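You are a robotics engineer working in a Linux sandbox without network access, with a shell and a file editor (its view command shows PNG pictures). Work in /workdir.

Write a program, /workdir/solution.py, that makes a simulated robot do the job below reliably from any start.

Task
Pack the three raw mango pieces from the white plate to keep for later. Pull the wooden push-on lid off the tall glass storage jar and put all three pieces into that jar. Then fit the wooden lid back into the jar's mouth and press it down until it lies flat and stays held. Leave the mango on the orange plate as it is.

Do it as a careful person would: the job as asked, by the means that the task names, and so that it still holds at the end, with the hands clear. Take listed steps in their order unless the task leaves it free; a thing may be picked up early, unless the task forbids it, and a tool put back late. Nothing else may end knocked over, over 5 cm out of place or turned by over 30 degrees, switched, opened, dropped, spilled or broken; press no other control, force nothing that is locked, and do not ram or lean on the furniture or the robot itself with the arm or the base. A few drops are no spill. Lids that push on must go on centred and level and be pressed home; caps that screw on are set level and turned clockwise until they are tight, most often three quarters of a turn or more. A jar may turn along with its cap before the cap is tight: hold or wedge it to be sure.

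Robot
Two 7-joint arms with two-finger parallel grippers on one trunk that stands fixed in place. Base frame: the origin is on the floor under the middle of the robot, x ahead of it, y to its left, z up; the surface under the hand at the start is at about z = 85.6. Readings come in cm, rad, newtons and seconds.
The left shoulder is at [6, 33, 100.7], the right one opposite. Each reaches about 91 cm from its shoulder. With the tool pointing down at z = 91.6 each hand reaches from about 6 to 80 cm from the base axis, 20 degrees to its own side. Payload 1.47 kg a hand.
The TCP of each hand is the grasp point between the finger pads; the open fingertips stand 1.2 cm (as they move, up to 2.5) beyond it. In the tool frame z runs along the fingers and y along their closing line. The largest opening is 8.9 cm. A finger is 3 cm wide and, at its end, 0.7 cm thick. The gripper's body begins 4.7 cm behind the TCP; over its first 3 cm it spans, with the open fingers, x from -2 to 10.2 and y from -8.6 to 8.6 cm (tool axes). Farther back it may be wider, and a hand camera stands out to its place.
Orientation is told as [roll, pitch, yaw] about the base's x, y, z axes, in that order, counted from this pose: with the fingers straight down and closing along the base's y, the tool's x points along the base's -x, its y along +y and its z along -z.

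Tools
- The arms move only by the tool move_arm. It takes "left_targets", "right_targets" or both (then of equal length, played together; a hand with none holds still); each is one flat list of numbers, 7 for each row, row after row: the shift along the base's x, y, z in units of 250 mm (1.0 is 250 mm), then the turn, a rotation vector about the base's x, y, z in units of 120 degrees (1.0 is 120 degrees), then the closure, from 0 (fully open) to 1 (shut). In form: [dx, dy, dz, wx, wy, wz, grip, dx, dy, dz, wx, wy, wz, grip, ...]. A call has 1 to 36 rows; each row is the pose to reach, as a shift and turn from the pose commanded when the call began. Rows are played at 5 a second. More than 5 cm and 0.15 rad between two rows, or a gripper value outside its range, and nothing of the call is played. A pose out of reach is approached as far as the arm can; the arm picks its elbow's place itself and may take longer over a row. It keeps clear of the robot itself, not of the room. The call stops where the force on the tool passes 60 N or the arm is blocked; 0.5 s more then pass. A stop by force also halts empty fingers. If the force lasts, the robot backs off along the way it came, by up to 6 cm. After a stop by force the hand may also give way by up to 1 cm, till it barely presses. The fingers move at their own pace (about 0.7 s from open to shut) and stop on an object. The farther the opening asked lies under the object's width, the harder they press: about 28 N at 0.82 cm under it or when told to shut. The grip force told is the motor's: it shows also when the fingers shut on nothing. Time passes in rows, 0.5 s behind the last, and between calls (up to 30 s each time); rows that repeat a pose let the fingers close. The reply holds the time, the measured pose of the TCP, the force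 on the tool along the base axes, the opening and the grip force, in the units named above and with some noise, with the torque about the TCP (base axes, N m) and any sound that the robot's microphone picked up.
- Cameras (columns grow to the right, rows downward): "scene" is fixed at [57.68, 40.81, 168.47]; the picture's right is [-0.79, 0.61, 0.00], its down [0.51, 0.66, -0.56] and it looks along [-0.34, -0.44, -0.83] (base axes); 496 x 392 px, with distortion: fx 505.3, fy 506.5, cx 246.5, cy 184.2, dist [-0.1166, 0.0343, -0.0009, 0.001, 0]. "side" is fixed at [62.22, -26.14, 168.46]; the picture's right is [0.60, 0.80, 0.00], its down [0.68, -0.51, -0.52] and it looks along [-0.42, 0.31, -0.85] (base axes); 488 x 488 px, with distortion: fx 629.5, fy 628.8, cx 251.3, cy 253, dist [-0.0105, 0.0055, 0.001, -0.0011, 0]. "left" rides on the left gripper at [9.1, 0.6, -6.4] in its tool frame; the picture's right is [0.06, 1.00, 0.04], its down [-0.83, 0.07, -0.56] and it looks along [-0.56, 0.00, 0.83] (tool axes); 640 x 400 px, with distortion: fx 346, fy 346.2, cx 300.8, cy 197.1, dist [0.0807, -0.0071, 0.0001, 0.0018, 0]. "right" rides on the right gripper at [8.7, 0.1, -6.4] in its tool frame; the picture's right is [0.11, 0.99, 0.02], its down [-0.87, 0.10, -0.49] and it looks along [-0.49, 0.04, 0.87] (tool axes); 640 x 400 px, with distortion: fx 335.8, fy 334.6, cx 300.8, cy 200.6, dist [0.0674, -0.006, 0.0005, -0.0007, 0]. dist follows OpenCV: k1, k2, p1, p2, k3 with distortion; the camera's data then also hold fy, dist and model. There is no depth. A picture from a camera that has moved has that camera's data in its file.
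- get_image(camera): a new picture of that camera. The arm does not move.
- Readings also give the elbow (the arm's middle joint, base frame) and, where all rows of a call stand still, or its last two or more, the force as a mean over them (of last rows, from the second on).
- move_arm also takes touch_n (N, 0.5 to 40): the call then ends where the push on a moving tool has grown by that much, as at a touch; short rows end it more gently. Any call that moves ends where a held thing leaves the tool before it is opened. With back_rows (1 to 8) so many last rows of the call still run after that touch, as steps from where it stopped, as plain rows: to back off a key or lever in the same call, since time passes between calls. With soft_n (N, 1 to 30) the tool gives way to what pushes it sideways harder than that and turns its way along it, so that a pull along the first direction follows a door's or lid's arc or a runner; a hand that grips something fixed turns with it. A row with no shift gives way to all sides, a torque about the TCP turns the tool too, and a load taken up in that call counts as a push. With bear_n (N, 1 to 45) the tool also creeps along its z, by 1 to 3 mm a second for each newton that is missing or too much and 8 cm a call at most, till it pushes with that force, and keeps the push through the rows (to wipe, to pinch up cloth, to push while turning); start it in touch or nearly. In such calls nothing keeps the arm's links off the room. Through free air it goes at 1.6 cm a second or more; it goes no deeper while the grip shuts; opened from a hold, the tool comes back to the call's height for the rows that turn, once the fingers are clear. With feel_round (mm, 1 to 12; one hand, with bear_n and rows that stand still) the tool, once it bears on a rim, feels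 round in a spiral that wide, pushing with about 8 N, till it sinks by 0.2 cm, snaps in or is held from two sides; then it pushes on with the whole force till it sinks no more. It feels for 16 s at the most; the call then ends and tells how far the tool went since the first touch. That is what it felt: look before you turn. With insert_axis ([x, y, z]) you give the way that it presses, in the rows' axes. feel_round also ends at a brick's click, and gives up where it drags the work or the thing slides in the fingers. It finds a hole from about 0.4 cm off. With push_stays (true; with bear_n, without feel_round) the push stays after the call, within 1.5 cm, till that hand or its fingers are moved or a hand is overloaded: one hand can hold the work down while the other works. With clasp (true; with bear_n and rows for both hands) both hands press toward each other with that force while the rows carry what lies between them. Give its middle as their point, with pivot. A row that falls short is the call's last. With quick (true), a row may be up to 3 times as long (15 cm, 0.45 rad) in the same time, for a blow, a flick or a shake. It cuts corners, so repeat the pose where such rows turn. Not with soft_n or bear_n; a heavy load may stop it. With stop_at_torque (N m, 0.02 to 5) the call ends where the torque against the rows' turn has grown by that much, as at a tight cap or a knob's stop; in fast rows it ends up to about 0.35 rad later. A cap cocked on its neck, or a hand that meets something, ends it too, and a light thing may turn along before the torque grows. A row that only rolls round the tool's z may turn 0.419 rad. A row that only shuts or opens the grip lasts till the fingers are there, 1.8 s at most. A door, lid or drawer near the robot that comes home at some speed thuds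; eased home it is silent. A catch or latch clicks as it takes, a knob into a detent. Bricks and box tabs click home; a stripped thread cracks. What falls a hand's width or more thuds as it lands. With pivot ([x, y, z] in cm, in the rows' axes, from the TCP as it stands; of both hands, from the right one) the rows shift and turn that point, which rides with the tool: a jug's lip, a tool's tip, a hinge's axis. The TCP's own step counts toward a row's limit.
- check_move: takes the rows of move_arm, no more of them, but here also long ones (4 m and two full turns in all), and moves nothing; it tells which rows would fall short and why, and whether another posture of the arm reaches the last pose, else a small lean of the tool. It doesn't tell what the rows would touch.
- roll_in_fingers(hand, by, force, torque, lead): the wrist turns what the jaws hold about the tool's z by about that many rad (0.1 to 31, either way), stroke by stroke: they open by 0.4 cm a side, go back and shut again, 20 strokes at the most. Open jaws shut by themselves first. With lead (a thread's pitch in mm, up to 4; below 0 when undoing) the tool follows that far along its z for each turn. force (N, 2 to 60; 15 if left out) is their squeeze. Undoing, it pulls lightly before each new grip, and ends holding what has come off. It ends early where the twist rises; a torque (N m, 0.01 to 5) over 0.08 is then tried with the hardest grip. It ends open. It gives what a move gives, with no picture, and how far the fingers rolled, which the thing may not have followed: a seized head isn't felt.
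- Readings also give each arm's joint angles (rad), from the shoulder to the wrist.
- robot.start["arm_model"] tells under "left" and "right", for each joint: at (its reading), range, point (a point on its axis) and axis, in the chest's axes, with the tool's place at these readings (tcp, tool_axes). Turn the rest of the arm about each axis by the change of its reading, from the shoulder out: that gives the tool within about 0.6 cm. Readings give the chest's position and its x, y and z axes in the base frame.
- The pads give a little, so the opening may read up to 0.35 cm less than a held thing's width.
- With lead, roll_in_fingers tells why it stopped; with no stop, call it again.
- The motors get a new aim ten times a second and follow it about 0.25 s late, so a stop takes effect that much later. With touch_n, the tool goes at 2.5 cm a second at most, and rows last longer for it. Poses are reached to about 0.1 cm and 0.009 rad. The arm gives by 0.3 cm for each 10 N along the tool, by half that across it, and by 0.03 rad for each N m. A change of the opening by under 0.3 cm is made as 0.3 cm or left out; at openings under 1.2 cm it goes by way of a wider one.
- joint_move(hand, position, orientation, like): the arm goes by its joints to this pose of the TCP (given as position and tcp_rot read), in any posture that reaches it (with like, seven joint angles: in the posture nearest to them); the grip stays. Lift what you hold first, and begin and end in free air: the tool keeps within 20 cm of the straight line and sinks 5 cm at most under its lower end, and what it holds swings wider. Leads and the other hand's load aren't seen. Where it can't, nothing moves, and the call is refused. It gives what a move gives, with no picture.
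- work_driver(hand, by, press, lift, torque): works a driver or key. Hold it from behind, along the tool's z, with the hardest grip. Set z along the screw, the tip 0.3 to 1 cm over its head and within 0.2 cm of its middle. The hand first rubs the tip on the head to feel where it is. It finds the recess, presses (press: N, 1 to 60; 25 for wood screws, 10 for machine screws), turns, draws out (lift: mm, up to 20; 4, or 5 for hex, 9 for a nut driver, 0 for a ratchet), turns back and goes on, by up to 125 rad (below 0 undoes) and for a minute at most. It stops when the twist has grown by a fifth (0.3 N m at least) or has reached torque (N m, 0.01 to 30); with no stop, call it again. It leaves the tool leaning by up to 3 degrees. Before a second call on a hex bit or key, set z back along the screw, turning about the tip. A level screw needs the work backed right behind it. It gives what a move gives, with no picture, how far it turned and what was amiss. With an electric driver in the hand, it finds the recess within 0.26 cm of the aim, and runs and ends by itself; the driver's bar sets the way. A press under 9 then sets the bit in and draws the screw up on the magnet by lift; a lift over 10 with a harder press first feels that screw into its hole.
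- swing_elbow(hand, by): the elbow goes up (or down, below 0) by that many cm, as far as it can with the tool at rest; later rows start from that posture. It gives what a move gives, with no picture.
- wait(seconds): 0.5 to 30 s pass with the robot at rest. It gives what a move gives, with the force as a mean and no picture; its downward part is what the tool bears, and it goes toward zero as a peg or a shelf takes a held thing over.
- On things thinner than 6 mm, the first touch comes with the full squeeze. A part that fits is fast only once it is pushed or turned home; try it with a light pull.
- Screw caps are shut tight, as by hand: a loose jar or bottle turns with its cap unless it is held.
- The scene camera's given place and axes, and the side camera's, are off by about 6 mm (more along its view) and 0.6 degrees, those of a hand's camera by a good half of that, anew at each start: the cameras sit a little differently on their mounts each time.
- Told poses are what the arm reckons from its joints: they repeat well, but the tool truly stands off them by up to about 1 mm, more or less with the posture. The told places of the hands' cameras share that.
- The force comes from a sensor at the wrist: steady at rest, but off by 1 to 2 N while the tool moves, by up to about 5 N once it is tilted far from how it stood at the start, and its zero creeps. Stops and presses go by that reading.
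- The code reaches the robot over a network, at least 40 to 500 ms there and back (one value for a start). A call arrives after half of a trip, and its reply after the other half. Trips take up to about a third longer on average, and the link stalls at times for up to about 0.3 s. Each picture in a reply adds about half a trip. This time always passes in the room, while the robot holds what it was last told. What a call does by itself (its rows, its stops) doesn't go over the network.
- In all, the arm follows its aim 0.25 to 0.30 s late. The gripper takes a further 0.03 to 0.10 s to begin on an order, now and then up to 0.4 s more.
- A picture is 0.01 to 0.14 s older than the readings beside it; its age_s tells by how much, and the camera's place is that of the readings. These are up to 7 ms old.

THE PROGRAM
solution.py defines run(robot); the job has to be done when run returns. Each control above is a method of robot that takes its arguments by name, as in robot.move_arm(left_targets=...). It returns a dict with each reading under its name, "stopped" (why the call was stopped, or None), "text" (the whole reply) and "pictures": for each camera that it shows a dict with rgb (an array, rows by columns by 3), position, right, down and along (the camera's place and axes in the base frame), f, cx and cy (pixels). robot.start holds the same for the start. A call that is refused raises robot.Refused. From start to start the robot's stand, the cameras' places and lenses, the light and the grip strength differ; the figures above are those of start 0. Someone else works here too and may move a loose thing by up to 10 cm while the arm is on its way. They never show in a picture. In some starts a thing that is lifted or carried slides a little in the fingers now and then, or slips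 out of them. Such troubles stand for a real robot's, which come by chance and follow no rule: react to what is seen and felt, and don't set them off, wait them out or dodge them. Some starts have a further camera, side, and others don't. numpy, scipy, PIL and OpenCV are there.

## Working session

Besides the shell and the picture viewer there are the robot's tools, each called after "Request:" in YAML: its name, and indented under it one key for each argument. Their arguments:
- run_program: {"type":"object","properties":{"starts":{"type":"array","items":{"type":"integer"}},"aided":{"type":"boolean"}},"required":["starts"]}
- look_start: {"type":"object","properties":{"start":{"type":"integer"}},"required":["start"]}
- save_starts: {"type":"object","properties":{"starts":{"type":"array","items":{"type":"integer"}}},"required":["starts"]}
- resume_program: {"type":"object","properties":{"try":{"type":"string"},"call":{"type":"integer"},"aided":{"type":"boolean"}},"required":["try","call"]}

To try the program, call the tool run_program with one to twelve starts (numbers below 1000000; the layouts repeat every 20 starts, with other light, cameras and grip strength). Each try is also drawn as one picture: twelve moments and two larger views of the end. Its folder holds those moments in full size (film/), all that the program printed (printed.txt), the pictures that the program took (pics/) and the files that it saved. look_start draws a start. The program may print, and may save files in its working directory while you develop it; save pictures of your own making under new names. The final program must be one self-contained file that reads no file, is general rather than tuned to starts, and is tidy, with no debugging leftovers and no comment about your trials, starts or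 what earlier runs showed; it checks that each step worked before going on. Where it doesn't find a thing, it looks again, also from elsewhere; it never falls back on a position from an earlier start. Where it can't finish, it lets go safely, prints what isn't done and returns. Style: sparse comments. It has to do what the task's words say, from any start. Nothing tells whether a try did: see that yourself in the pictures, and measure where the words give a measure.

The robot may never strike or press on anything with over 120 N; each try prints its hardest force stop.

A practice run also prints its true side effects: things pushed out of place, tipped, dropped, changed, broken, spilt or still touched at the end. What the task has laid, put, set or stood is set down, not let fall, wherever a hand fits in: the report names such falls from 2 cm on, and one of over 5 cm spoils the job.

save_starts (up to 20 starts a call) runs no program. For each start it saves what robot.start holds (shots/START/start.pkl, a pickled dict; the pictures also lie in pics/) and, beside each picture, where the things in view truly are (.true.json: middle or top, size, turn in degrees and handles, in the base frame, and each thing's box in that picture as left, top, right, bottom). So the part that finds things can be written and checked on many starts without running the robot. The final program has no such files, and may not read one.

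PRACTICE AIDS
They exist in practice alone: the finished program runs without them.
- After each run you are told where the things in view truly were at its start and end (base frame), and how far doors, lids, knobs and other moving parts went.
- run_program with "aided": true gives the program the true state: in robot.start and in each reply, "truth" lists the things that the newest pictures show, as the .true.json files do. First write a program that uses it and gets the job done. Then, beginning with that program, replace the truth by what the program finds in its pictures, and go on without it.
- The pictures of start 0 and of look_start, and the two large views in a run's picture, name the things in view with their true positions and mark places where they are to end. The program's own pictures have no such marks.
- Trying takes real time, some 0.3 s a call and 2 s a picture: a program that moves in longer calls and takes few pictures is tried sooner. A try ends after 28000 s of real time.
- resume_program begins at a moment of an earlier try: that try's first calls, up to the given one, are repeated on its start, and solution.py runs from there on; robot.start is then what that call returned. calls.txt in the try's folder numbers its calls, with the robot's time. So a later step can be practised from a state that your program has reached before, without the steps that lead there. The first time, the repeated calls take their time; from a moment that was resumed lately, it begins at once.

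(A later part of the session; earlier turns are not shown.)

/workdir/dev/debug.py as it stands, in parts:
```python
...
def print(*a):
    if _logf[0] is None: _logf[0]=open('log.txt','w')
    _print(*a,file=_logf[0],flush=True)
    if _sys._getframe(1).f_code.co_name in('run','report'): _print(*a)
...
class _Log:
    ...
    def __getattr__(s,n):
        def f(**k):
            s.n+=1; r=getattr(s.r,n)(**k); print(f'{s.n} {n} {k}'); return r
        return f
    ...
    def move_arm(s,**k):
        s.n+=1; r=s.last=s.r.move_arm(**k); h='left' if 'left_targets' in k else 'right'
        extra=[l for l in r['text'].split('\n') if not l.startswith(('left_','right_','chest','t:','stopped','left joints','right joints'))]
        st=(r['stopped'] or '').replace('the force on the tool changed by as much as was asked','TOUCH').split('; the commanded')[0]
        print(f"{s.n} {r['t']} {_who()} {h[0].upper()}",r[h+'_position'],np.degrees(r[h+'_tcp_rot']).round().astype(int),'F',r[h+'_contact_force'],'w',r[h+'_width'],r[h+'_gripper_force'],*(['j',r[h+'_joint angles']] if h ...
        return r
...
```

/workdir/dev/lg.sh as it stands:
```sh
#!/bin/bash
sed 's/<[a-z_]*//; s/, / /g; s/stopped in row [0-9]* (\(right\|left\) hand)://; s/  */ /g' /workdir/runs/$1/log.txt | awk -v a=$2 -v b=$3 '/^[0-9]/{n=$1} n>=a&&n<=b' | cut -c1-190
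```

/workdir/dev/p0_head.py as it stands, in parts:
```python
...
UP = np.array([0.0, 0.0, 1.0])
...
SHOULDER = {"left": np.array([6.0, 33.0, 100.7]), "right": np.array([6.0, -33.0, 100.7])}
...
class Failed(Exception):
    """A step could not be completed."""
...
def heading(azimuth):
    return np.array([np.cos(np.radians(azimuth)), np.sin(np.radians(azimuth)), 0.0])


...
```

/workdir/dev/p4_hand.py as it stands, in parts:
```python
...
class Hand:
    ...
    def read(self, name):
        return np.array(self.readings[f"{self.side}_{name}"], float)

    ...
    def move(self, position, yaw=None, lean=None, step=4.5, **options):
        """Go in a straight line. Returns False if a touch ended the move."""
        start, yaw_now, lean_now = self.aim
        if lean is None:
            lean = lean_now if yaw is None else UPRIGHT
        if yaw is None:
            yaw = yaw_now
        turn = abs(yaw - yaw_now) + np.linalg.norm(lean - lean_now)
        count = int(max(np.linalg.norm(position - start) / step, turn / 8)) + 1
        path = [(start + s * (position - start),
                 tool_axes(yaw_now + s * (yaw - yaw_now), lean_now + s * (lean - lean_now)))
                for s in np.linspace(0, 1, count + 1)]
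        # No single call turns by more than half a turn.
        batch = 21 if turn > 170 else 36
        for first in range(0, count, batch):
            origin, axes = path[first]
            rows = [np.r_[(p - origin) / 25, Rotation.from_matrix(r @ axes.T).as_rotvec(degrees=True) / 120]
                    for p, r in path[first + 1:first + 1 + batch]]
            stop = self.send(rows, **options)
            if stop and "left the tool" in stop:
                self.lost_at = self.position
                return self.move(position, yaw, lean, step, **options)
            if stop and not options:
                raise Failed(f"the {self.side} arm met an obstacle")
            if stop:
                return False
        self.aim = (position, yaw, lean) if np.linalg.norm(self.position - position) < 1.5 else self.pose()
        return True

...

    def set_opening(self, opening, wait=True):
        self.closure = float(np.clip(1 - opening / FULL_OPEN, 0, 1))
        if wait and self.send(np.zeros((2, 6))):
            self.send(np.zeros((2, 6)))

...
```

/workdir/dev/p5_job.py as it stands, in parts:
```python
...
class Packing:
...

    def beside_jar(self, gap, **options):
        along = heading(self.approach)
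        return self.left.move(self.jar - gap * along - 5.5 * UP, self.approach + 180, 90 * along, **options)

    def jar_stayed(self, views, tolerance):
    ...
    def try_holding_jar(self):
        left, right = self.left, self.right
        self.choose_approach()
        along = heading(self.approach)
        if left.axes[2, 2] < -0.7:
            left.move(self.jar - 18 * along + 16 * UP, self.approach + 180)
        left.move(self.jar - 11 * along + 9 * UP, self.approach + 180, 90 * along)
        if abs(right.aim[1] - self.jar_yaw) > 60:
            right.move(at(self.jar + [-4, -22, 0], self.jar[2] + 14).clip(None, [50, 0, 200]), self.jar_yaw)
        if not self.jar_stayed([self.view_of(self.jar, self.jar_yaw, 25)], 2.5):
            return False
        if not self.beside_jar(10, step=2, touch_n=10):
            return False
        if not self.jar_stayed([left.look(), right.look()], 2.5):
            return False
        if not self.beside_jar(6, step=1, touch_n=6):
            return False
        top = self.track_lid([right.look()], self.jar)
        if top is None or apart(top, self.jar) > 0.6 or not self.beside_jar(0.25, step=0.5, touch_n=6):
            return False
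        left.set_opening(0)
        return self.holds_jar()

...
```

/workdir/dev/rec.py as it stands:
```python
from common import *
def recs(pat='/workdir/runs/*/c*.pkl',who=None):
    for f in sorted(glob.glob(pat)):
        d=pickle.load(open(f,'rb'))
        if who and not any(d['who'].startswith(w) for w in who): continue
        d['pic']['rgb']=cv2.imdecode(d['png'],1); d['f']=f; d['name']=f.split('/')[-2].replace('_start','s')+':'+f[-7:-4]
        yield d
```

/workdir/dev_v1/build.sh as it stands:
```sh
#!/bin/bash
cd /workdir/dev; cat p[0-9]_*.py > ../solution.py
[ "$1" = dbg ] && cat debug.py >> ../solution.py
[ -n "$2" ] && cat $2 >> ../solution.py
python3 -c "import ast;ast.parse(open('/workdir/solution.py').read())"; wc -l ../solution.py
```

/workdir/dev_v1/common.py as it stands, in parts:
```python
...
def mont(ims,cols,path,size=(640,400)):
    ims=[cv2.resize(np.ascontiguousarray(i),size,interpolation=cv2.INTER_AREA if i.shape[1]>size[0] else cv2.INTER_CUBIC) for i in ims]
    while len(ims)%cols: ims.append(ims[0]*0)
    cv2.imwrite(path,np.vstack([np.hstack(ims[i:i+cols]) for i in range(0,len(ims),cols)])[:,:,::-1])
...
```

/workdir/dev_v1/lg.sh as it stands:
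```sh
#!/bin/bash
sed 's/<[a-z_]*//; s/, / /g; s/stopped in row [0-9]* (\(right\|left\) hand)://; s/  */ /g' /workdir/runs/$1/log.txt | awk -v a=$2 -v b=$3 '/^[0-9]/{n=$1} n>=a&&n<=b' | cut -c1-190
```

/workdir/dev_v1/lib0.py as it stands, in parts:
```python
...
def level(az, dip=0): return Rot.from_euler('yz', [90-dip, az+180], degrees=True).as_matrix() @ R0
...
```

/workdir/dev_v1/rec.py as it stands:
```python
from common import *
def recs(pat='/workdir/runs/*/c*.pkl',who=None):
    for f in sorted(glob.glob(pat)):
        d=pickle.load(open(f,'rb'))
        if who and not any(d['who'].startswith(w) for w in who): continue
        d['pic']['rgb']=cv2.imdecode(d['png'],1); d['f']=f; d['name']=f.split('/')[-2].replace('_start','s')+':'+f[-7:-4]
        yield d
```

```bash
cd /workdir/dev && python3 - <<'E'
s=open('p4_hand.py').read()
s=s.replace('''            if stop and not options:
''','''            if stop and ("touch_n" not in options or "blocked" in stop):
''')
s=s.replace('''    def set_opening(''','''    def raise_elbow(self):
        """A high elbow keeps the forearm off the counter while the hand lies level."""
        lacking = SHOULDER[self.side][2] + 28 - self.read("elbow")[2]
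        if lacking > 3:
            self.readings.update(self.robot.swing_elbow(hand=self.side, by=float(min(lacking, 30))))

    def set_opening(''')
open('p4_hand.py','w').write(s)
s=open('p5_job.py').read()
s=s.replace('''    def beside_jar(self, gap, **options):
        along = heading(self.approach)
        return self.left.move(self.jar - gap * along - 5.5 * UP, self.approach + 180, 90 * along, **options)
''','''    def beside_jar(self, gap, depth=5.5, **options):
        along = heading(self.approach)
        self.left.raise_elbow()
        return self.left.move(self.jar - gap * along - depth * UP, self.approach + 180, 90 * along, **options)
''')
s=s.replace('''        if not self.beside_jar(10, step=2, touch_n=10):''','''        if not all(self.beside_jar(10, depth, step=0.5, touch_n=10) for depth in (-1, 5.5)):''')
open('p5_job.py','w').write(s)
s=open('debug.py').read()
s=s.replace("print(f'{s.n} {n} {k}'); return r","print(f'{s.n} {r[\"t\"]} {n} {k}',r['left_position'],r['left_elbow'],r['left_joint angles'],r['stopped'] or ''); return r")
s=s.replace("['j',r[h+'_joint angles']] if h=='left' else []","['e',r['left_elbow'][2],'j',r[h+'_joint angles']] if h=='left' else ['e',r['right_elbow'][2]]")
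open('debug.py','w').write(s)
E
cat > x_hold.py <<'E'
def _stop(self): raise Failed('test')
Packing.bring_jar_in_reach=_stop
E
./build.sh dbg x_hold.py; ./lg.sh 007_start16 30 62 | grep -v "TRUE lid"
```

```text
1140 ../solution.py
30 62.2 lay_lid_down R [41.76 -33.16 95.0] [ 0 0 115] F [0.7 0.0 0.0] w 8.89 0.0 
 -> lay_lid_down True
31 63.8 view_of R [54.15 -22.45 104.22] [ 0 0 115] F [0.5 0.3 -0.2] w 8.89 0.1 
32 pic right view_of
 -> find_plate ([ 49.8 -15.39 86.26] 0.94)
 -> pieces_in (([ 49.38 -11.78 87.36] 90.00 1.04 1.81) ([ 53.01 -18.37 87.36] 90.00 1.04 1.91) ([ 45.98 -18.16 87.36] 175.00 1.27 1.41))
33 65.5 pick_piece R [47.65 -8.15 102.28] [ 0 0 115] F [0.7 0.2 0.3] w 8.89 0.2 
34 pic right pick_piece
 -> pieces_in (([ 49.36 -11.66 87.36] 95.00 1.06 1.90) ([ 45.85 -17.83 87.36] 255.00 1.05 1.34))
 -> plan_grip ([ 49.36 -11.66 87.36] -265.00 3.46)
35 66.9 pick_piece R [49.32 -11.69 100.34] [ 0 0 95] F [0.7 -0.1 0.4] w 3.43 0.2 
36 67.9 pick_piece R [49.27 -11.62 93.28] [ 0 0 95] F [0.1 0.2 0.1] w 3.43 0.0 
37 pic right pick_piece
 -> pieces_in (([ 49.34 -11.79 87.36] 95.00 1.01 1.71) ([ 45.9 -18.08 87.36] 265.00 1.23 1.61) ([ 52.99 -18.45 87.36] 95.00 1.19 2.03))
38 71.7 touch_down R [49.33 -11.68 89.37] [ 0 0 95] F [0.3 -0.3 0.8] w 3.43 0.1 TOUCH
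39 72.5 touch_down R [49.33 -11.68 89.68] [ 0 0 95] F [0.5 0.2 0.1] w 3.43 0.0 
 -> touch_down True
40 73.7 pick_piece R [49.34 -11.68 89.67] [ 0 0 95] F [0.3 0.1 0.0] w 2.45 0.0 
41 74.8 pick_piece R [49.34 -11.68 89.68] [ 0 0 95] F [0.4 0.1 0.1] w 2.13 0.0 
42 75.8 pick_piece R [49.34 -11.68 89.67] [ 0 0 95] F [0.6 0.1 0.2] w 1.85 0.0 
43 76.8 pick_piece R [49.33 -11.68 89.67] [ 0 0 95] F [0.7 0.1 0.2] w 1.5 0.1 
44 77.8 pick_piece R [49.34 -11.68 89.67] [ 0 0 95] F [0.7 0.0 0.1] w 1.12 0.1 
45 78.8 pick_piece R [49.33 -11.69 89.67] [ 0 0 95] F [0.5 0.2 0.3] w 0.94 12.3 
46 79.8 pick_piece R [49.32 -11.71 91.69] [ 0 0 95] F [0.5 -0.1 -0.2] w 0.91 0.1 the held thing left the tool
47 80.7 pick_piece R [49.32 -11.71 91.7] [ 0 0 95] F [0.7 -0.2 -0.1] w 0.91 0.1 
48 81.7 pick_piece R [49.31 -11.69 99.23] [ 0 0 95] F [0.3 -0.4 -0.3] w 0.91 0.1 
 -> pick_piece False
49 82.9 view_of R [54.12 -22.2 104.25] [ 0 0 115] F [0.4 -0.1 -0.1] w 8.89 0.1 
50 pic right view_of
 -> find_plate ([ 49.8 -15.64 86.26] 0.95)
 -> pieces_in (([ 49.29 -11.89 87.36] 95.00 1.14 1.90) ([ 53.07 -18.44 87.36] 90.00 1.15 2.01) ([ 46.01 -18.12 87.36] 265.00 1.26 1.55))
51 84.2 pick_piece R [51.32 -14.88 102.33] [ 0 0 115] F [0.2 0.1 0.4] w 8.89 0.0 
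52 pic right pick_piece
 -> pieces_in (([ 53.03 -18.26 87.36] 90.00 1.02 2.02) ([ 45.9 -17.96 87.36] 265.00 1.20 1.60) ([ 49.17 -11.65 87.36] 90.00 1.00 1.86))
 -> plan_grip ([ 53.03 -18.26 87.36] -270.00 3.42)
53 85.8 pick_piece R [52.98 -18.29 100.29] [ 0 0 90] F [0.9 -0.6 0.2] w 3.39 0.2 
54 86.8 pick_piece R [53.0 -18.24 93.28] [ 0 0 90] F [0.8 0.0 0.3] w 3.39 0.1 
55 pic right pick_piece
 -> pieces_in (([ 52.99 -18.29 87.36] 90.00 1.08 1.96) ([ 45.94 -18.08 87.36] 95.00 1.20 1.43))
56 90.5 touch_down R [52.99 -18.26 89.39] [ 0 0 90] F [0.4 -0.2 0.7] w 3.39 0.1 TOUCH
57 91.4 touch_down R [53.0 -18.26 89.7] [ 0 0 90] F [0.8 -0.4 -0.1] w 3.39 0.1 
 -> touch_down True
58 92.6 pick_piece R [53.0 -18.26 89.69] [ 0 0 90] F [0.7 -0.2 -0.1] w 2.42 0.1 
59 93.6 pick_piece R [53.0 -18.26 89.69] [ 0 0 90] F [0.5 -0.6 0.4] w 2.06 0.0 
60 94.6 pick_piece R [53.0 -18.26 89.69] [ 0 0 90] F [0.5 -0.5 0.1] w 1.78 0.0 
61 95.6 pick_piece R [53.0 -18.26 89.69] [ 0 0 90] F [0.4 -0.3 0.0] w 1.47 0.1 
62 96.6 pick_piece R [53.0 -18.26 89.69] [ 0 0 90] F [0.4 -0.6 0.0] w 1.19 2.1 
```

Request:
run_program:
  starts: [10,16,11]
  aided: true

```text
start 10: the program ran to its end; ended at 41 s after 19 calls; force stops 0; side effects: none; picture: runs/008_start10/film.png
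truly, at the start (base frame, cm): glass storage jar middle [38.5, 2.6, 92.4], turned -89.0 degrees; raw mango piece middle [36.5, -15.1, 88.1], turned -106.0 degrees; raw mango piece middle [37.5, -22.7, 87.9], turned -106.0 degrees; raw mango piece middle [31.0, -19.8, 87.9], turned -106.0 degrees; lid middle [38.5, 2.6, 98.5], turned -89.0 degrees; side plate middle [35.4, -18.9, 87.7], turned -106.0 degrees; pickle jar lid middle [57.1, -24.2, 96.3], turned -36.0 degrees; raw mango piece middle [53.7, 14.5, 88.6], turned 89.0 degrees; raw mango piece middle [52.8, 15.5, 87.8], turned 108.0 degrees; raw mango piece middle [52.8, 13.5, 87.8], turned -76.0 degrees; raw mango piece middle [54.8, 12.4, 88.6], turned 105.0 degrees; raw mango piece middle [53.2, 17.6, 87.7], turned 59.0 degrees; raw mango piece middle [55.0, 16.0, 88.4], turned -21.0 degrees; pickle jar middle [57.1, -24.2, 91.6], turned -36.0 degrees; raw mango piece middle [53.9, 13.9, 87.6], turned -72.0 degrees; raw mango piece middle [54.1, 15.3, 87.7], turned 174.0 degrees
truly, at the end (base frame, cm): glass storage jar middle [38.6, 2.6, 92.4], turned -88.0 degrees; raw mango piece middle [36.5, -15.1, 88.1], turned -106.0 degrees; raw mango piece middle [37.5, -22.7, 87.9], turned -106.0 degrees; raw mango piece middle [31.0, -19.8, 87.9], turned -106.0 degrees; lid middle [38.6, 2.6, 98.5], turned -88.0 degrees; raw mango piece middle [52.8, 13.5, 87.8], turned -76.0 degrees; raw mango piece middle [54.8, 12.4, 88.6], turned 105.0 degrees; raw mango piece middle [53.9, 13.9, 87.6], turned -72.0 degrees; raw mango piece middle [54.1, 10.9, 87.8], turned -126.0 degrees; raw mango piece middle [55.0, 16.0, 88.4], turned -21.0 degrees; raw mango piece middle [55.4, 10.4, 88.4], turned -157.0 degrees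; raw mango piece middle [55.0, 12.7, 87.6], turned -129.0 degrees; raw mango piece middle [54.6, 17.2, 87.7], turned 121.0 degrees; raw mango piece middle [55.4, 14.5, 87.7], turned 166.0 degrees; raw mango piece middle [56.4, 14.5, 88.5], turned 2.0 degrees; raw mango piece middle [56.4, 16.4, 88.8], turned -113.0 degrees
Stopped: test.
Not done: taking the lid off; packing the mango (0 of 3 pieces put in); pressing the lid home.

start 16: the program ran to its end; ended at 42 s after 19 calls; force stops 0; side effects: none; picture: runs/008_start16/film.png
truly, at the start (base frame, cm): glass storage jar middle [53.1, 8.5, 92.0], turned -98.0 degrees; raw mango piece middle [49.4, -11.6, 87.6], turned -84.0 degrees; raw mango piece middle [53.1, -18.3, 87.5], turned -84.0 degrees; raw mango piece middle [46.0, -18.0, 87.5], turned -84.0 degrees; lid middle [53.1, 8.5, 98.0], turned -98.0 degrees; side plate middle [49.8, -15.6, 87.3], turned -84.0 degrees
truly, at the end (base frame, cm): glass storage jar middle [53.2, 8.5, 92.0], turned -97.0 degrees; raw mango piece middle [49.4, -11.6, 87.6], turned -84.0 degrees; raw mango piece middle [53.1, -18.3, 87.5], turned -84.0 degrees; raw mango piece middle [46.0, -18.0, 87.5], turned -84.0 degrees; lid middle [53.2, 8.5, 98.0], turned -97.0 degrees; side plate middle [49.8, -15.6, 87.3], turned -84.0 degrees; raw mango piece middle [68.5, 17.5, 87.4], turned -79.0 degrees; raw mango piece middle [68.5, 19.5, 87.4], turned 106.0 degrees; raw mango piece middle [69.4, 18.5, 88.1], turned 86.0 degrees; raw mango piece middle [69.1, 21.5, 87.3], turned 56.0 degrees; raw mango piece middle [70.4, 16.3, 88.1], turned 103.0 degrees; raw mango piece middle [69.6, 17.8, 87.2], turned -75.0 degrees; raw mango piece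 middle [69.7, 14.8, 87.3], turned -129.0 degrees; raw mango piece middle [69.8, 19.2, 87.3], turned 171.0 degrees; pickle jar lid middle [71.6, -21.3, 95.9], turned -88.0 degrees; raw mango piece middle [70.7, 19.9, 87.9], turned -24.0 degrees
Stopped: test.
Not done: taking the lid off; packing the mango (0 of 3 pieces put in); pressing the lid home.

start 11: the program ran to its end; ended at 42 s after 19 calls; force stops 0; side effects: none; picture: runs/008_start11/film.png
truly, at the start (base frame, cm): glass storage jar middle [35.0, 11.7, 91.2], turned -69.0 degrees; raw mango piece middle [33.7, -8.8, 86.8], turned -76.0 degrees; raw mango piece middle [38.3, -15.0, 86.7], turned -76.0 degrees; raw mango piece middle [31.3, -15.6, 86.7], turned -76.0 degrees; lid middle [35.0, 11.7, 97.2], turned -69.0 degrees; raw mango piece middle [50.3, 22.5, 87.3], turned 92.0 degrees; raw mango piece middle [51.5, 20.5, 87.3], turned 108.0 degrees; raw mango piece middle [49.5, 21.5, 86.6], turned -73.0 degrees; raw mango piece middle [52.3, 18.5, 87.2], turned -153.0 degrees; raw mango piece middle [50.9, 18.9, 86.5], turned -123.0 degrees; raw mango piece middle [49.3, 23.5, 86.6], turned 112.0 degrees; raw mango piece middle [50.6, 21.9, 86.4], turned -69.0 degrees; raw mango piece middle [51.5, 24.1, 87.1], turned -18.0 degrees; raw mango piece middle [50.7, 23.3, 86.5], turned 177.0 degrees; raw mango piece middle [53.0, 22.6, 87.3], turned 5.0 degrees; raw mango piece middle [51.7, 20.8, 86.4], turned -126.0 degrees
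truly, at the end (base frame, cm): glass storage jar middle [35.0, 11.7, 91.2], turned -69.0 degrees; raw mango piece middle [33.7, -8.8, 86.8], turned -76.0 degrees; raw mango piece middle [38.3, -15.0, 86.7], turned -76.0 degrees; raw mango piece middle [31.3, -15.6, 86.7], turned -76.0 degrees; lid middle [35.0, 11.7, 97.2], turned -69.0 degrees; raw mango piece middle [49.3, 23.5, 86.6], turned 112.0 degrees; raw mango piece middle [49.5, 21.5, 86.6], turned -73.0 degrees; raw mango piece middle [49.7, 25.5, 86.5], turned 62.0 degrees; raw mango piece middle [51.5, 20.5, 87.3], turned 108.0 degrees; raw mango piece middle [50.6, 21.9, 86.4], turned -69.0 degrees; raw mango piece middle [51.5, 24.1, 87.1], turned -18.0 degrees; raw mango piece middle [50.9, 18.9, 86.5], turned -123.0 degrees; raw mango piece middle [52.3, 18.5, 87.2], turned -153.0 degrees; raw mango piece middle [51.7, 20.8, 86.4], turned -126.0 degrees; raw mango piece middle [52.9, 24.5, 87.6], turned -110.0 degrees; raw mango piece middle [52.0, 22.7, 86.5], turned 169.0 degrees
Stopped: test.
Not done: taking the lid off; packing the mango (0 of 3 pieces put in); pressing the lid home.
```

```bash
cd /workdir/dev && for r in 10 16 11; do ./lg.sh 008_start$r 0 30 | grep " L \|swing" | sed 's/F \[.*w//'; done
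```

```text
1 4.0 try_holding_jar L [35.87 20.46 115.78] [ 0 0 99]  8.88 0.1 e 128.71 j [0.935 -0.51 -0.361 1.927 -0.173 1.698 -0.819] 
2 7.1 try_holding_jar L [36.98 13.57 108.74] [ 151 90 -110]  8.88 0.1 e 105.61 j [1.248 -1.473 -1.178 2.885 0.408 0.405 -1.573] 
7 19.1 swing_elbow {'hand': 'left' 'by': 22.999999999999986} [36.99 13.53 108.75] [-4.81 38.5 127.89] [0.297 -0.576 -0.412 2.766 1.461 1.354 -2.227] 
8 22.9 beside_jar<genexpr> L [37.04 12.74 100.95] [ 141 90 -120]  8.88 0.1 e 130.01 j [0.344 -0.325 -0.475 2.805 1.525 1.426 -2.512] 
9 26.4 beside_jar<genexpr> L [36.99 12.71 94.42] [ 127 90 -134]  8.88 0.0 e 130.12 j [0.358 -0.035 -0.506 2.782 1.573 1.553 -2.749] 
12 29.0 beside_jar L [37.6 8.85 94.16] [ 126 90 -136]  8.88 0.1 e 130.0 j [0.431 -0.01 -0.422 2.766 1.723 1.506 -2.761] 
14 32.3 beside_jar L [38.5 3.2 94.14] [ 126 90 -135]  8.88 0.1 e 129.8 j [0.531 0.035 -0.309 2.714 1.927 1.438 -2.766] 
15 34.1 try_holding_jar L [38.47 3.23 94.14] [ 151 90 -110]  8.45 21.0 e 129.8 j [0.531 0.033 -0.309 2.714 1.925 1.438 -2.768] 
17 37.6 release_jar L [38.54 3.22 94.14] [ 153 90 -108]  8.88 0.1 e 129.81 j [0.529 0.035 -0.309 2.712 1.927 1.438 -2.768] 
18 39.7 release_jar L [36.97 12.86 94.14] [ 151 90 -110]  8.88 0.1 e 130.11 j [0.33 -0.021 -0.485 2.78 1.571 1.56 -2.761] 
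19 41.2 withdraw L [37.0 12.84 108.74] [ 38 90 137]  8.88 0.0 e 128.01 j [0.283 -0.569 -0.372 2.768 1.491 1.353 -2.232] 
1 5.0 try_holding_jar L [45.44 24.7 115.56] [ 0 0 115]  8.89 0.1 e 130.3 j [0.787 -0.241 -0.482 1.717 -0.108 1.641 -0.824] 
2 8.0 try_holding_jar L [48.35 18.27 108.5] [-78 90 37]  8.89 0.1 e 107.89 j [1.396 -1.382 -1.232 2.695 0.562 0.157 -1.752] 
7 19.7 swing_elbow {'hand': 'left' 'by': 20.69999999999999} [48.39 18.34 108.57] [1.31 42.79 128.41] [0.754 -0.469 -0.834 2.58 1.588 1.038 -2.328] 
8 23.7 beside_jar<genexpr> L [48.93 17.64 100.3] [-99 90 16]  8.89 0.1 e 130.09 j [0.852 -0.133 -1.012 2.601 1.742 1.319 -2.567] 
9 27.1 beside_jar<genexpr> L [48.92 17.62 93.76] [-79 90 36]  8.89 0.0 e 128.31 j [0.817 0.262 -1.018 2.595 1.892 1.667 -2.691] 
12 29.6 beside_jar L [50.56 14.04 93.69] [-92 90 23]  8.89 0.1 e 128.01 j [0.86 0.284 -0.941 2.555 2.007 1.614 -2.674] 
14 32.8 beside_jar L [53.01 8.85 93.7] [-75 90 40]  8.89 0.0 e 127.2 j [0.911 0.335 -0.836 2.471 2.161 1.539 -2.642] 
15 34.5 try_holding_jar L [52.98 8.85 93.72] [-138 90 -22]  8.43 27.7 e 127.2 j [0.911 0.335 -0.836 2.471 2.159 1.541 -2.642] 
17 37.3 release_jar L [52.98 8.86 93.72] [-85 90 30]  8.89 0.0 e 127.2 j [0.909 0.333 -0.836 2.471 2.159 1.539 -2.642] 
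18 39.3 release_jar L [48.84 17.61 93.66] [ 58 90 172]  8.89 0.1 e 128.3 j [0.801 0.258 -1.002 2.597 1.888 1.663 -2.695] 
19 41.5 withdraw L [48.94 17.66 108.17] [-75 90 40]  8.89 0.0 e 128.6 j [0.81 -0.447 -0.869 2.566 1.613 1.033 -2.353] 
1 4.8 try_holding_jar L [33.09 29.42 114.36] [ 0 0 97]  8.88 0.0 e 126.61 j [0.616 -0.684 -0.286 2.087 -0.176 1.716 -1.084] 
2 8.7 try_holding_jar L [33.92 22.55 107.34] [165 90 -98]  8.88 0.1 e 109.89 j [0.789 -1.318 -1.203 2.831 0.52 0.956 -1.733] 
7 20.4 swing_elbow {'hand': 'left' 'by': 18.809999999999988} [33.95 22.52 107.37] [-4.6 36.7 128.2] [0.068 -0.524 -0.597 2.735 1.136 1.648 -2.258] 
8 24.2 beside_jar<genexpr> L [33.84 21.75 99.51] [-116 90 -19]  8.88 0.1 e 130.1 j [0.134 -0.262 -0.67 2.775 1.154 1.656 -2.555] 
9 27.6 beside_jar<genexpr> L [33.83 21.77 93.0] [-95 90 2]  8.88 0.0 e 129.68 j [0.161 0.068 -0.684 2.735 1.206 1.744 -2.831] 
12 30.2 beside_jar L [34.24 17.9 92.9] [-97 90 0]  8.88 0.1 e 129.89 j [0.229 0.03 -0.609 2.78 1.332 1.67 -2.82] 
14 33.4 beside_jar L [35.02 12.18 92.92] [-111 90 -14]  8.88 0.1 e 130.0 j [0.34 0.003 -0.483 2.808 1.552 1.58 -2.813] 
15 35.1 try_holding_jar L [35.01 12.2 92.92] [-99 90 -2]  8.48 20.8 e 130.0 j [0.34 0.003 -0.483 2.808 1.552 1.58 -2.813] 
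17 37.8 release_jar L [35.01 12.21 92.92] [-125 90 -28]  8.88 0.0 e 130.0 j [0.34 0.003 -0.483 2.808 1.552 1.58 -2.812] 
18 39.8 release_jar L [33.82 21.8 92.92] [-59 90 39]  8.88 0.0 e 129.59 j [0.136 0.07 -0.66 2.735 1.206 1.742 -2.831] 
19 42.0 withdraw L [33.77 21.72 107.39] [-154 90 -57]  8.88 0.1 e 128.0 j [0.086 -0.55 -0.588 2.754 1.152 1.62 -2.248] 
```

```bash
cd /workdir/dev && grep -h -B1 "pick_piece True" ../runs/007*/log.txt | grep -o " w [0-9. ]*" | tr '\n' ';'; echo; grep -h "lid_in_hand\|press_lid" ../runs/007_start1[2479]/log.txt | sed 's/, / /g; s/  */ /g' | cut -c1-150; python3 t2.py '007*' >/dev/null; python3 -c "
import cv2,numpy as np
cv2.imwrite('/tmp/a.png',np.vstack([cv2.imread('/tmp/a.png'),cv2.imread('/tmp/b.png')]))"
```

```text
 w 1.0 14.1 ; w 1.15 12.3 ; w 1.2 9.1 ; w 1.0 6.6 ; w 1.16 7.5 ; w 1.16 8.5 ; w 1.15 10.0 ; w 1.15 13.4 ; w 0.94 13.3 ; w 0.97 15.0 ; w 1.15 5.3 ; w 1.15 6.2 ; w 1.01 7.7 ; w 1.15 8.0 ; w 1.2 7.3 ; w 0.95 13.8 ; w 1.1 9.6 ; w 1.18 11.1 ; w 0.96 4.5 ; w 0.96 10.5 ; w 1.17 5.9 ; w 1.01 9.9 ; w 1.2 7.1 ; w 1.2 7.4 ;
24 pic right lid_in_hand<carry_lid_over
 -> lid_in_hand [0. 0.03 0.24]
118 pic right lid_in_hand<set_lid_in_mouth
 -> lid_in_hand [ 0.06 -0.11 0.25]
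120 pic right lid_in_hand<set_lid_in_mouth
 -> lid_in_hand [ 0.04 -0.15 0.27]
126 189.7 press_lid<close_jar R [40.06 8.86 102.6] [ 0 0 103] F [-0.1 0.8 -0.2] w 3.0 0.0 
127 193.9 press_lid<close_jar R [40.08 8.94 100.55] [ 0 0 103] F [-2.5 -4.6 21.6] w 3.08 2.5 heard: snap
128 194.7 press_lid<close_jar R [40.04 8.94 100.56] [ 0 0 103] F [0.0 -0.2 6.4] w 3.0 0.7 
129 196.1 hover_over_lid<press_lid R [40.0 8.99 102.74] [ 0 0 103] F [0.0 0.5 0.1] w 8.85 0.1 
130 pic right hover_over_lid<press_lid
 -> press_lid True
24 pic right lid_in_hand<carry_lid_over
 -> lid_in_hand [ 0.01 -0.06 0.3 ]
117 pic right lid_in_hand<set_lid_in_mouth
 -> lid_in_hand [ 0.04 0.06 -0.86]
119 pic right lid_in_hand<set_lid_in_mouth
 -> lid_in_hand [ 0.04 -0. -0.85]
125 188.4 press_lid<close_jar R [39.22 -1.7 103.03] [ 0 0 99] F [-0.3 0.1 -0.5] w 2.99 0.1 
126 192.7 press_lid<close_jar R [39.3 -1.72 101.03] [ 0 0 99] F [-1.0 -0.7 1.8] w 2.96 0.2 stopped in row 18 (right hand): TOUCH heard: snap
127 193.6 press_lid<close_jar R [39.27 -1.76 101.93] [ 0 0 99] F [-0.3 0.2 -0.5] w 2.96 0.0 
128 194.4 hover_over_lid<press_lid R [39.22 -1.68 103.07] [ 0 0 99] F [-0.1 0.1 -0.6] w 8.84 0.0 
129 pic right hover_over_lid<press_lid
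 -> press_lid True
24 pic right lid_in_hand<carry_lid_over
 -> lid_in_hand [-0.01 -0.04 0.28]
118 pic right lid_in_hand<set_lid_in_mouth
 -> lid_in_hand [-0.01 0.13 -1.22]
120 pic right lid_in_hand<set_lid_in_mouth
 -> lid_in_hand [-0.04 0.11 -1.21]
126 185.2 press_lid<close_jar R [36.9 5.48 103.75] [ 0 0 97] F [-0.6 0.4 0.3] w 2.99 0.0 
127 189.7 press_lid<close_jar R [36.99 5.55 101.71] [ 0 0 97] F [-0.1 0.5 0.7] w 2.97 0.1 stopped in row 18 (right hand): TOUCH heard: snap
128 190.5 press_lid<close_jar R [36.9 5.49 102.72] [ 0 0 97] F [-0.1 0.2 -0.1] w 2.97 0.0 
129 191.9 hover_over_lid<press_lid R [36.96 5.63 103.82] [ 0 0 97] F [-0.3 0.4 0.2] w 8.88 0.0 
130 pic right hover_over_lid<press_lid
 -> press_lid True
24 pic right lid_in_hand<carry_lid_over
 -> lid_in_hand [0.05 0.03 0.29]
117 pic right lid_in_hand<set_lid_in_mouth
 -> lid_in_hand [ 0.07 -0.1 0.21]
119 pic right lid_in_hand<set_lid_in_mouth
 -> lid_in_hand [ 0.06 -0.12 0.19]
125 195.6 press_lid<close_jar R [40.32 7.52 104.33] [ 0 0 103] F [-0.3 -0.3 0.3] w 3.0 0.1 
126 200.6 press_lid<close_jar R [40.28 7.6 102.26] [ 0 0 103] F [-4.3 -6.3 22.4] w 2.55 3.4 
127 202.0 press_lid<close_jar R [40.38 7.62 102.21] [ 0 0 103] F [-0.7 -0.5 6.4] w 3.0 0.0 
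128 203.4 hover_over_lid<press_lid R [40.28 7.58 104.36] [ 0 0 103] F [-0.2 -0.2 0.0] w 8.85 0.2 
129 pic right hover_over_lid<press_lid
 -> press_lid True
```

View /tmp/a.png

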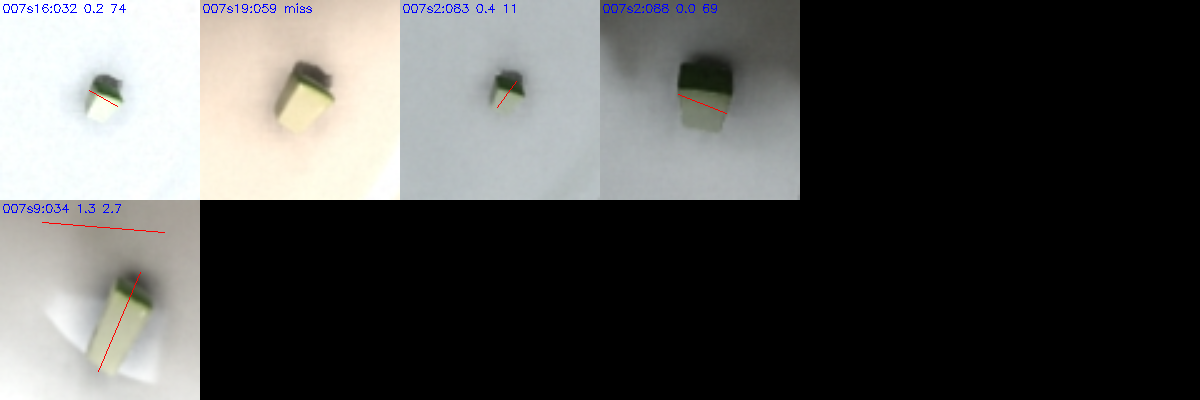

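```bash
cd /workdir/dev && ./lg.sh 007_start17 22 30; ./lg.sh 007_start17 110 125; ./lg.sh 007_start12 119 125; python3 - <<'E'
from rec import *
ims=[next(recs(f'/workdir/runs/007_start{a}/c{b:03d}.pkl'))['pic']['rgb'] for a,b in((17,24),(17,120),(19,59),(9,34))]
mont(ims,2,'/tmp/a.png',(560,350))
E
```

```text
22 43.7 grip_lid R [36.96 5.61 98.91] [ 0 0 97] F [-0.1 0.2 0.3] w 8.88 0.1 
23 45.5 grip_lid R [36.98 5.63 98.96] [ 0 0 97] F [0.4 0.5 1.3] w 8.49 27.1 heard: pop
24 pic right lid_in_hand
 TRUE lid [36.9 5.5 97.9] top 99.2 yaw -78.0 tilt 0
 -> lid_in_hand [-0.01 -0.04 0.28]
25 48.1 carry_lid_over R [36.93 5.58 102.45] [ 0 0 97] F [-0.3 0.2 -0.1] w 8.49 27.7 
26 50.7 carry_lid_over R [31.9 -34.27 102.24] [ 0 0 97] F [-0.1 0.1 -0.3] w 8.49 27.4 
 -> carry_lid_over True
27 51.9 lay_lid_down R [31.93 -34.31 92.82] [ 0 0 97] F [0.3 0.4 0.1] w 8.49 27.3 
28 55.9 lay_lid_down R [31.96 -34.29 88.49] [ 0 0 97] F [-0.5 0.3 1.0] w 8.49 27.3 TOUCH
29 57.0 lay_lid_down R [31.96 -34.29 88.48] [ 0 0 97] F [-0.2 -0.1 0.3] w 8.88 0.0 
30 58.0 lay_lid_down R [31.92 -34.32 94.83] [ 0 0 97] F [-0.2 0.1 -0.1] w 8.88 0.1 
 -> lay_lid_down True
110 162.4 hover_over_lid R [31.89 -34.31 93.3] [ 0 0 97] F [-0.5 0.6 0.9] w 8.88 0.0 
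111 pic right hover_over_lid
 TRUE lid [31.9 -34.4 87.5] top 88.7 yaw -78.0 tilt 0
 -> track_lid [ 31.99 -34.38 88.86]
112 164.4 grip_lid R [31.94 -34.42 90.55] [ 0 0 97] F [-0.3 -0.1 0.4] w 8.88 0.0 
113 166.4 grip_lid R [31.95 -34.41 88.55] [ 0 0 97] F [-0.1 0.3 0.3] w 8.88 0.1 
114 167.7 grip_lid R [31.94 -34.41 88.59] [ 0 0 97] F [-0.2 0.1 0.4] w 8.49 28.1 
115 170.1 carry_lid_over R [31.98 -34.39 92.11] [ 0 0 97] F [-0.2 0.4 -0.4] w 8.49 27.1 
116 171.3 carry_lid_over R [31.9 -34.36 102.23] [ 0 0 97] F [-0.6 0.3 -0.2] w 8.33 25.5 
117 174.6 carry_lid_over R [36.95 5.49 102.29] [ 0 0 97] F [-0.3 0.2 -0.2] w 8.33 25.1 
 -> carry_lid_over True
118 pic right lid_in_hand
 TRUE lid [36.9 5.5 99.8] top 101.1 yaw -72.0 tilt 0
 -> lid_in_hand [-0.01 0.13 -1.22]
119 176.4 set_lid_in_mouth R [36.96 5.5 102.04] [ 0 0 97] F [-0.2 0.8 -0.2] w 8.33 25.9 
120 pic right lid_in_hand
 TRUE lid [36.9 5.5 99.5] top 100.8 yaw -72.0 tilt 0
 -> lid_in_hand [-0.04 0.11 -1.21]
121 177.8 set_lid_in_mouth R [36.97 5.5 101.7] [ 0 0 97] F [0.0 0.5 -0.3] w 8.33 25.3 
122 181.4 set_lid_in_mouth R [37.01 5.58 100.51] [ 0 0 97] F [-1.0 -0.4 2.2] w 8.33 25.1 TOUCH
123 182.6 set_lid_in_mouth R [36.99 5.5 100.47] [ 0 0 97] F [0.0 0.4 0.3] w 8.88 0.0 
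124 183.6 hover_over_lid R [36.93 5.43 103.66] [ 0 0 97] F [-0.6 0.4 0.3] w 8.88 0.0 
125 pic right hover_over_lid
 TRUE lid [37.0 5.6 98.0] top 99.3 yaw -72.0 tilt 0
 -> track_lid [37.01 5.67 99.33]
 -> set_lid_in_mouth True
119 180.6 set_lid_in_mouth R [39.96 9.11 99.45] [ 0 0 103] F [-0.2 0.5 -0.4] w 8.4 27.4 
120 pic right lid_in_hand
 TRUE lid [40.1 8.8 98.3] top 99.6 yaw -91.0 tilt 0
 -> lid_in_hand [ 0.04 -0.15 0.27]
121 182.0 set_lid_in_mouth R [40.01 9.14 99.07] [ 0 0 103] F [0.6 0.2 -0.4] w 8.4 27.8 
122 185.5 set_lid_in_mouth R [40.02 9.22 97.96] [ 0 0 103] F [0.3 1.0 0.5] w 8.4 27.9 TOUCH
123 186.7 set_lid_in_mouth R [39.96 9.12 97.96] [ 0 0 103] F [-0.2 0.6 0.0] w 8.88 0.1 
124 187.8 hover_over_lid R [40.06 8.83 102.62] [ 0 0 103] F [-0.4 0.4 -0.2] w 8.88 0.0 
125 pic right hover_over_lid
 TRUE lid [40.1 8.9 96.8] top 98.1 yaw -91.0 tilt 0
 -> track_lid [40.03 9.1 98.25]
 -> set_lid_in_mouth True
```

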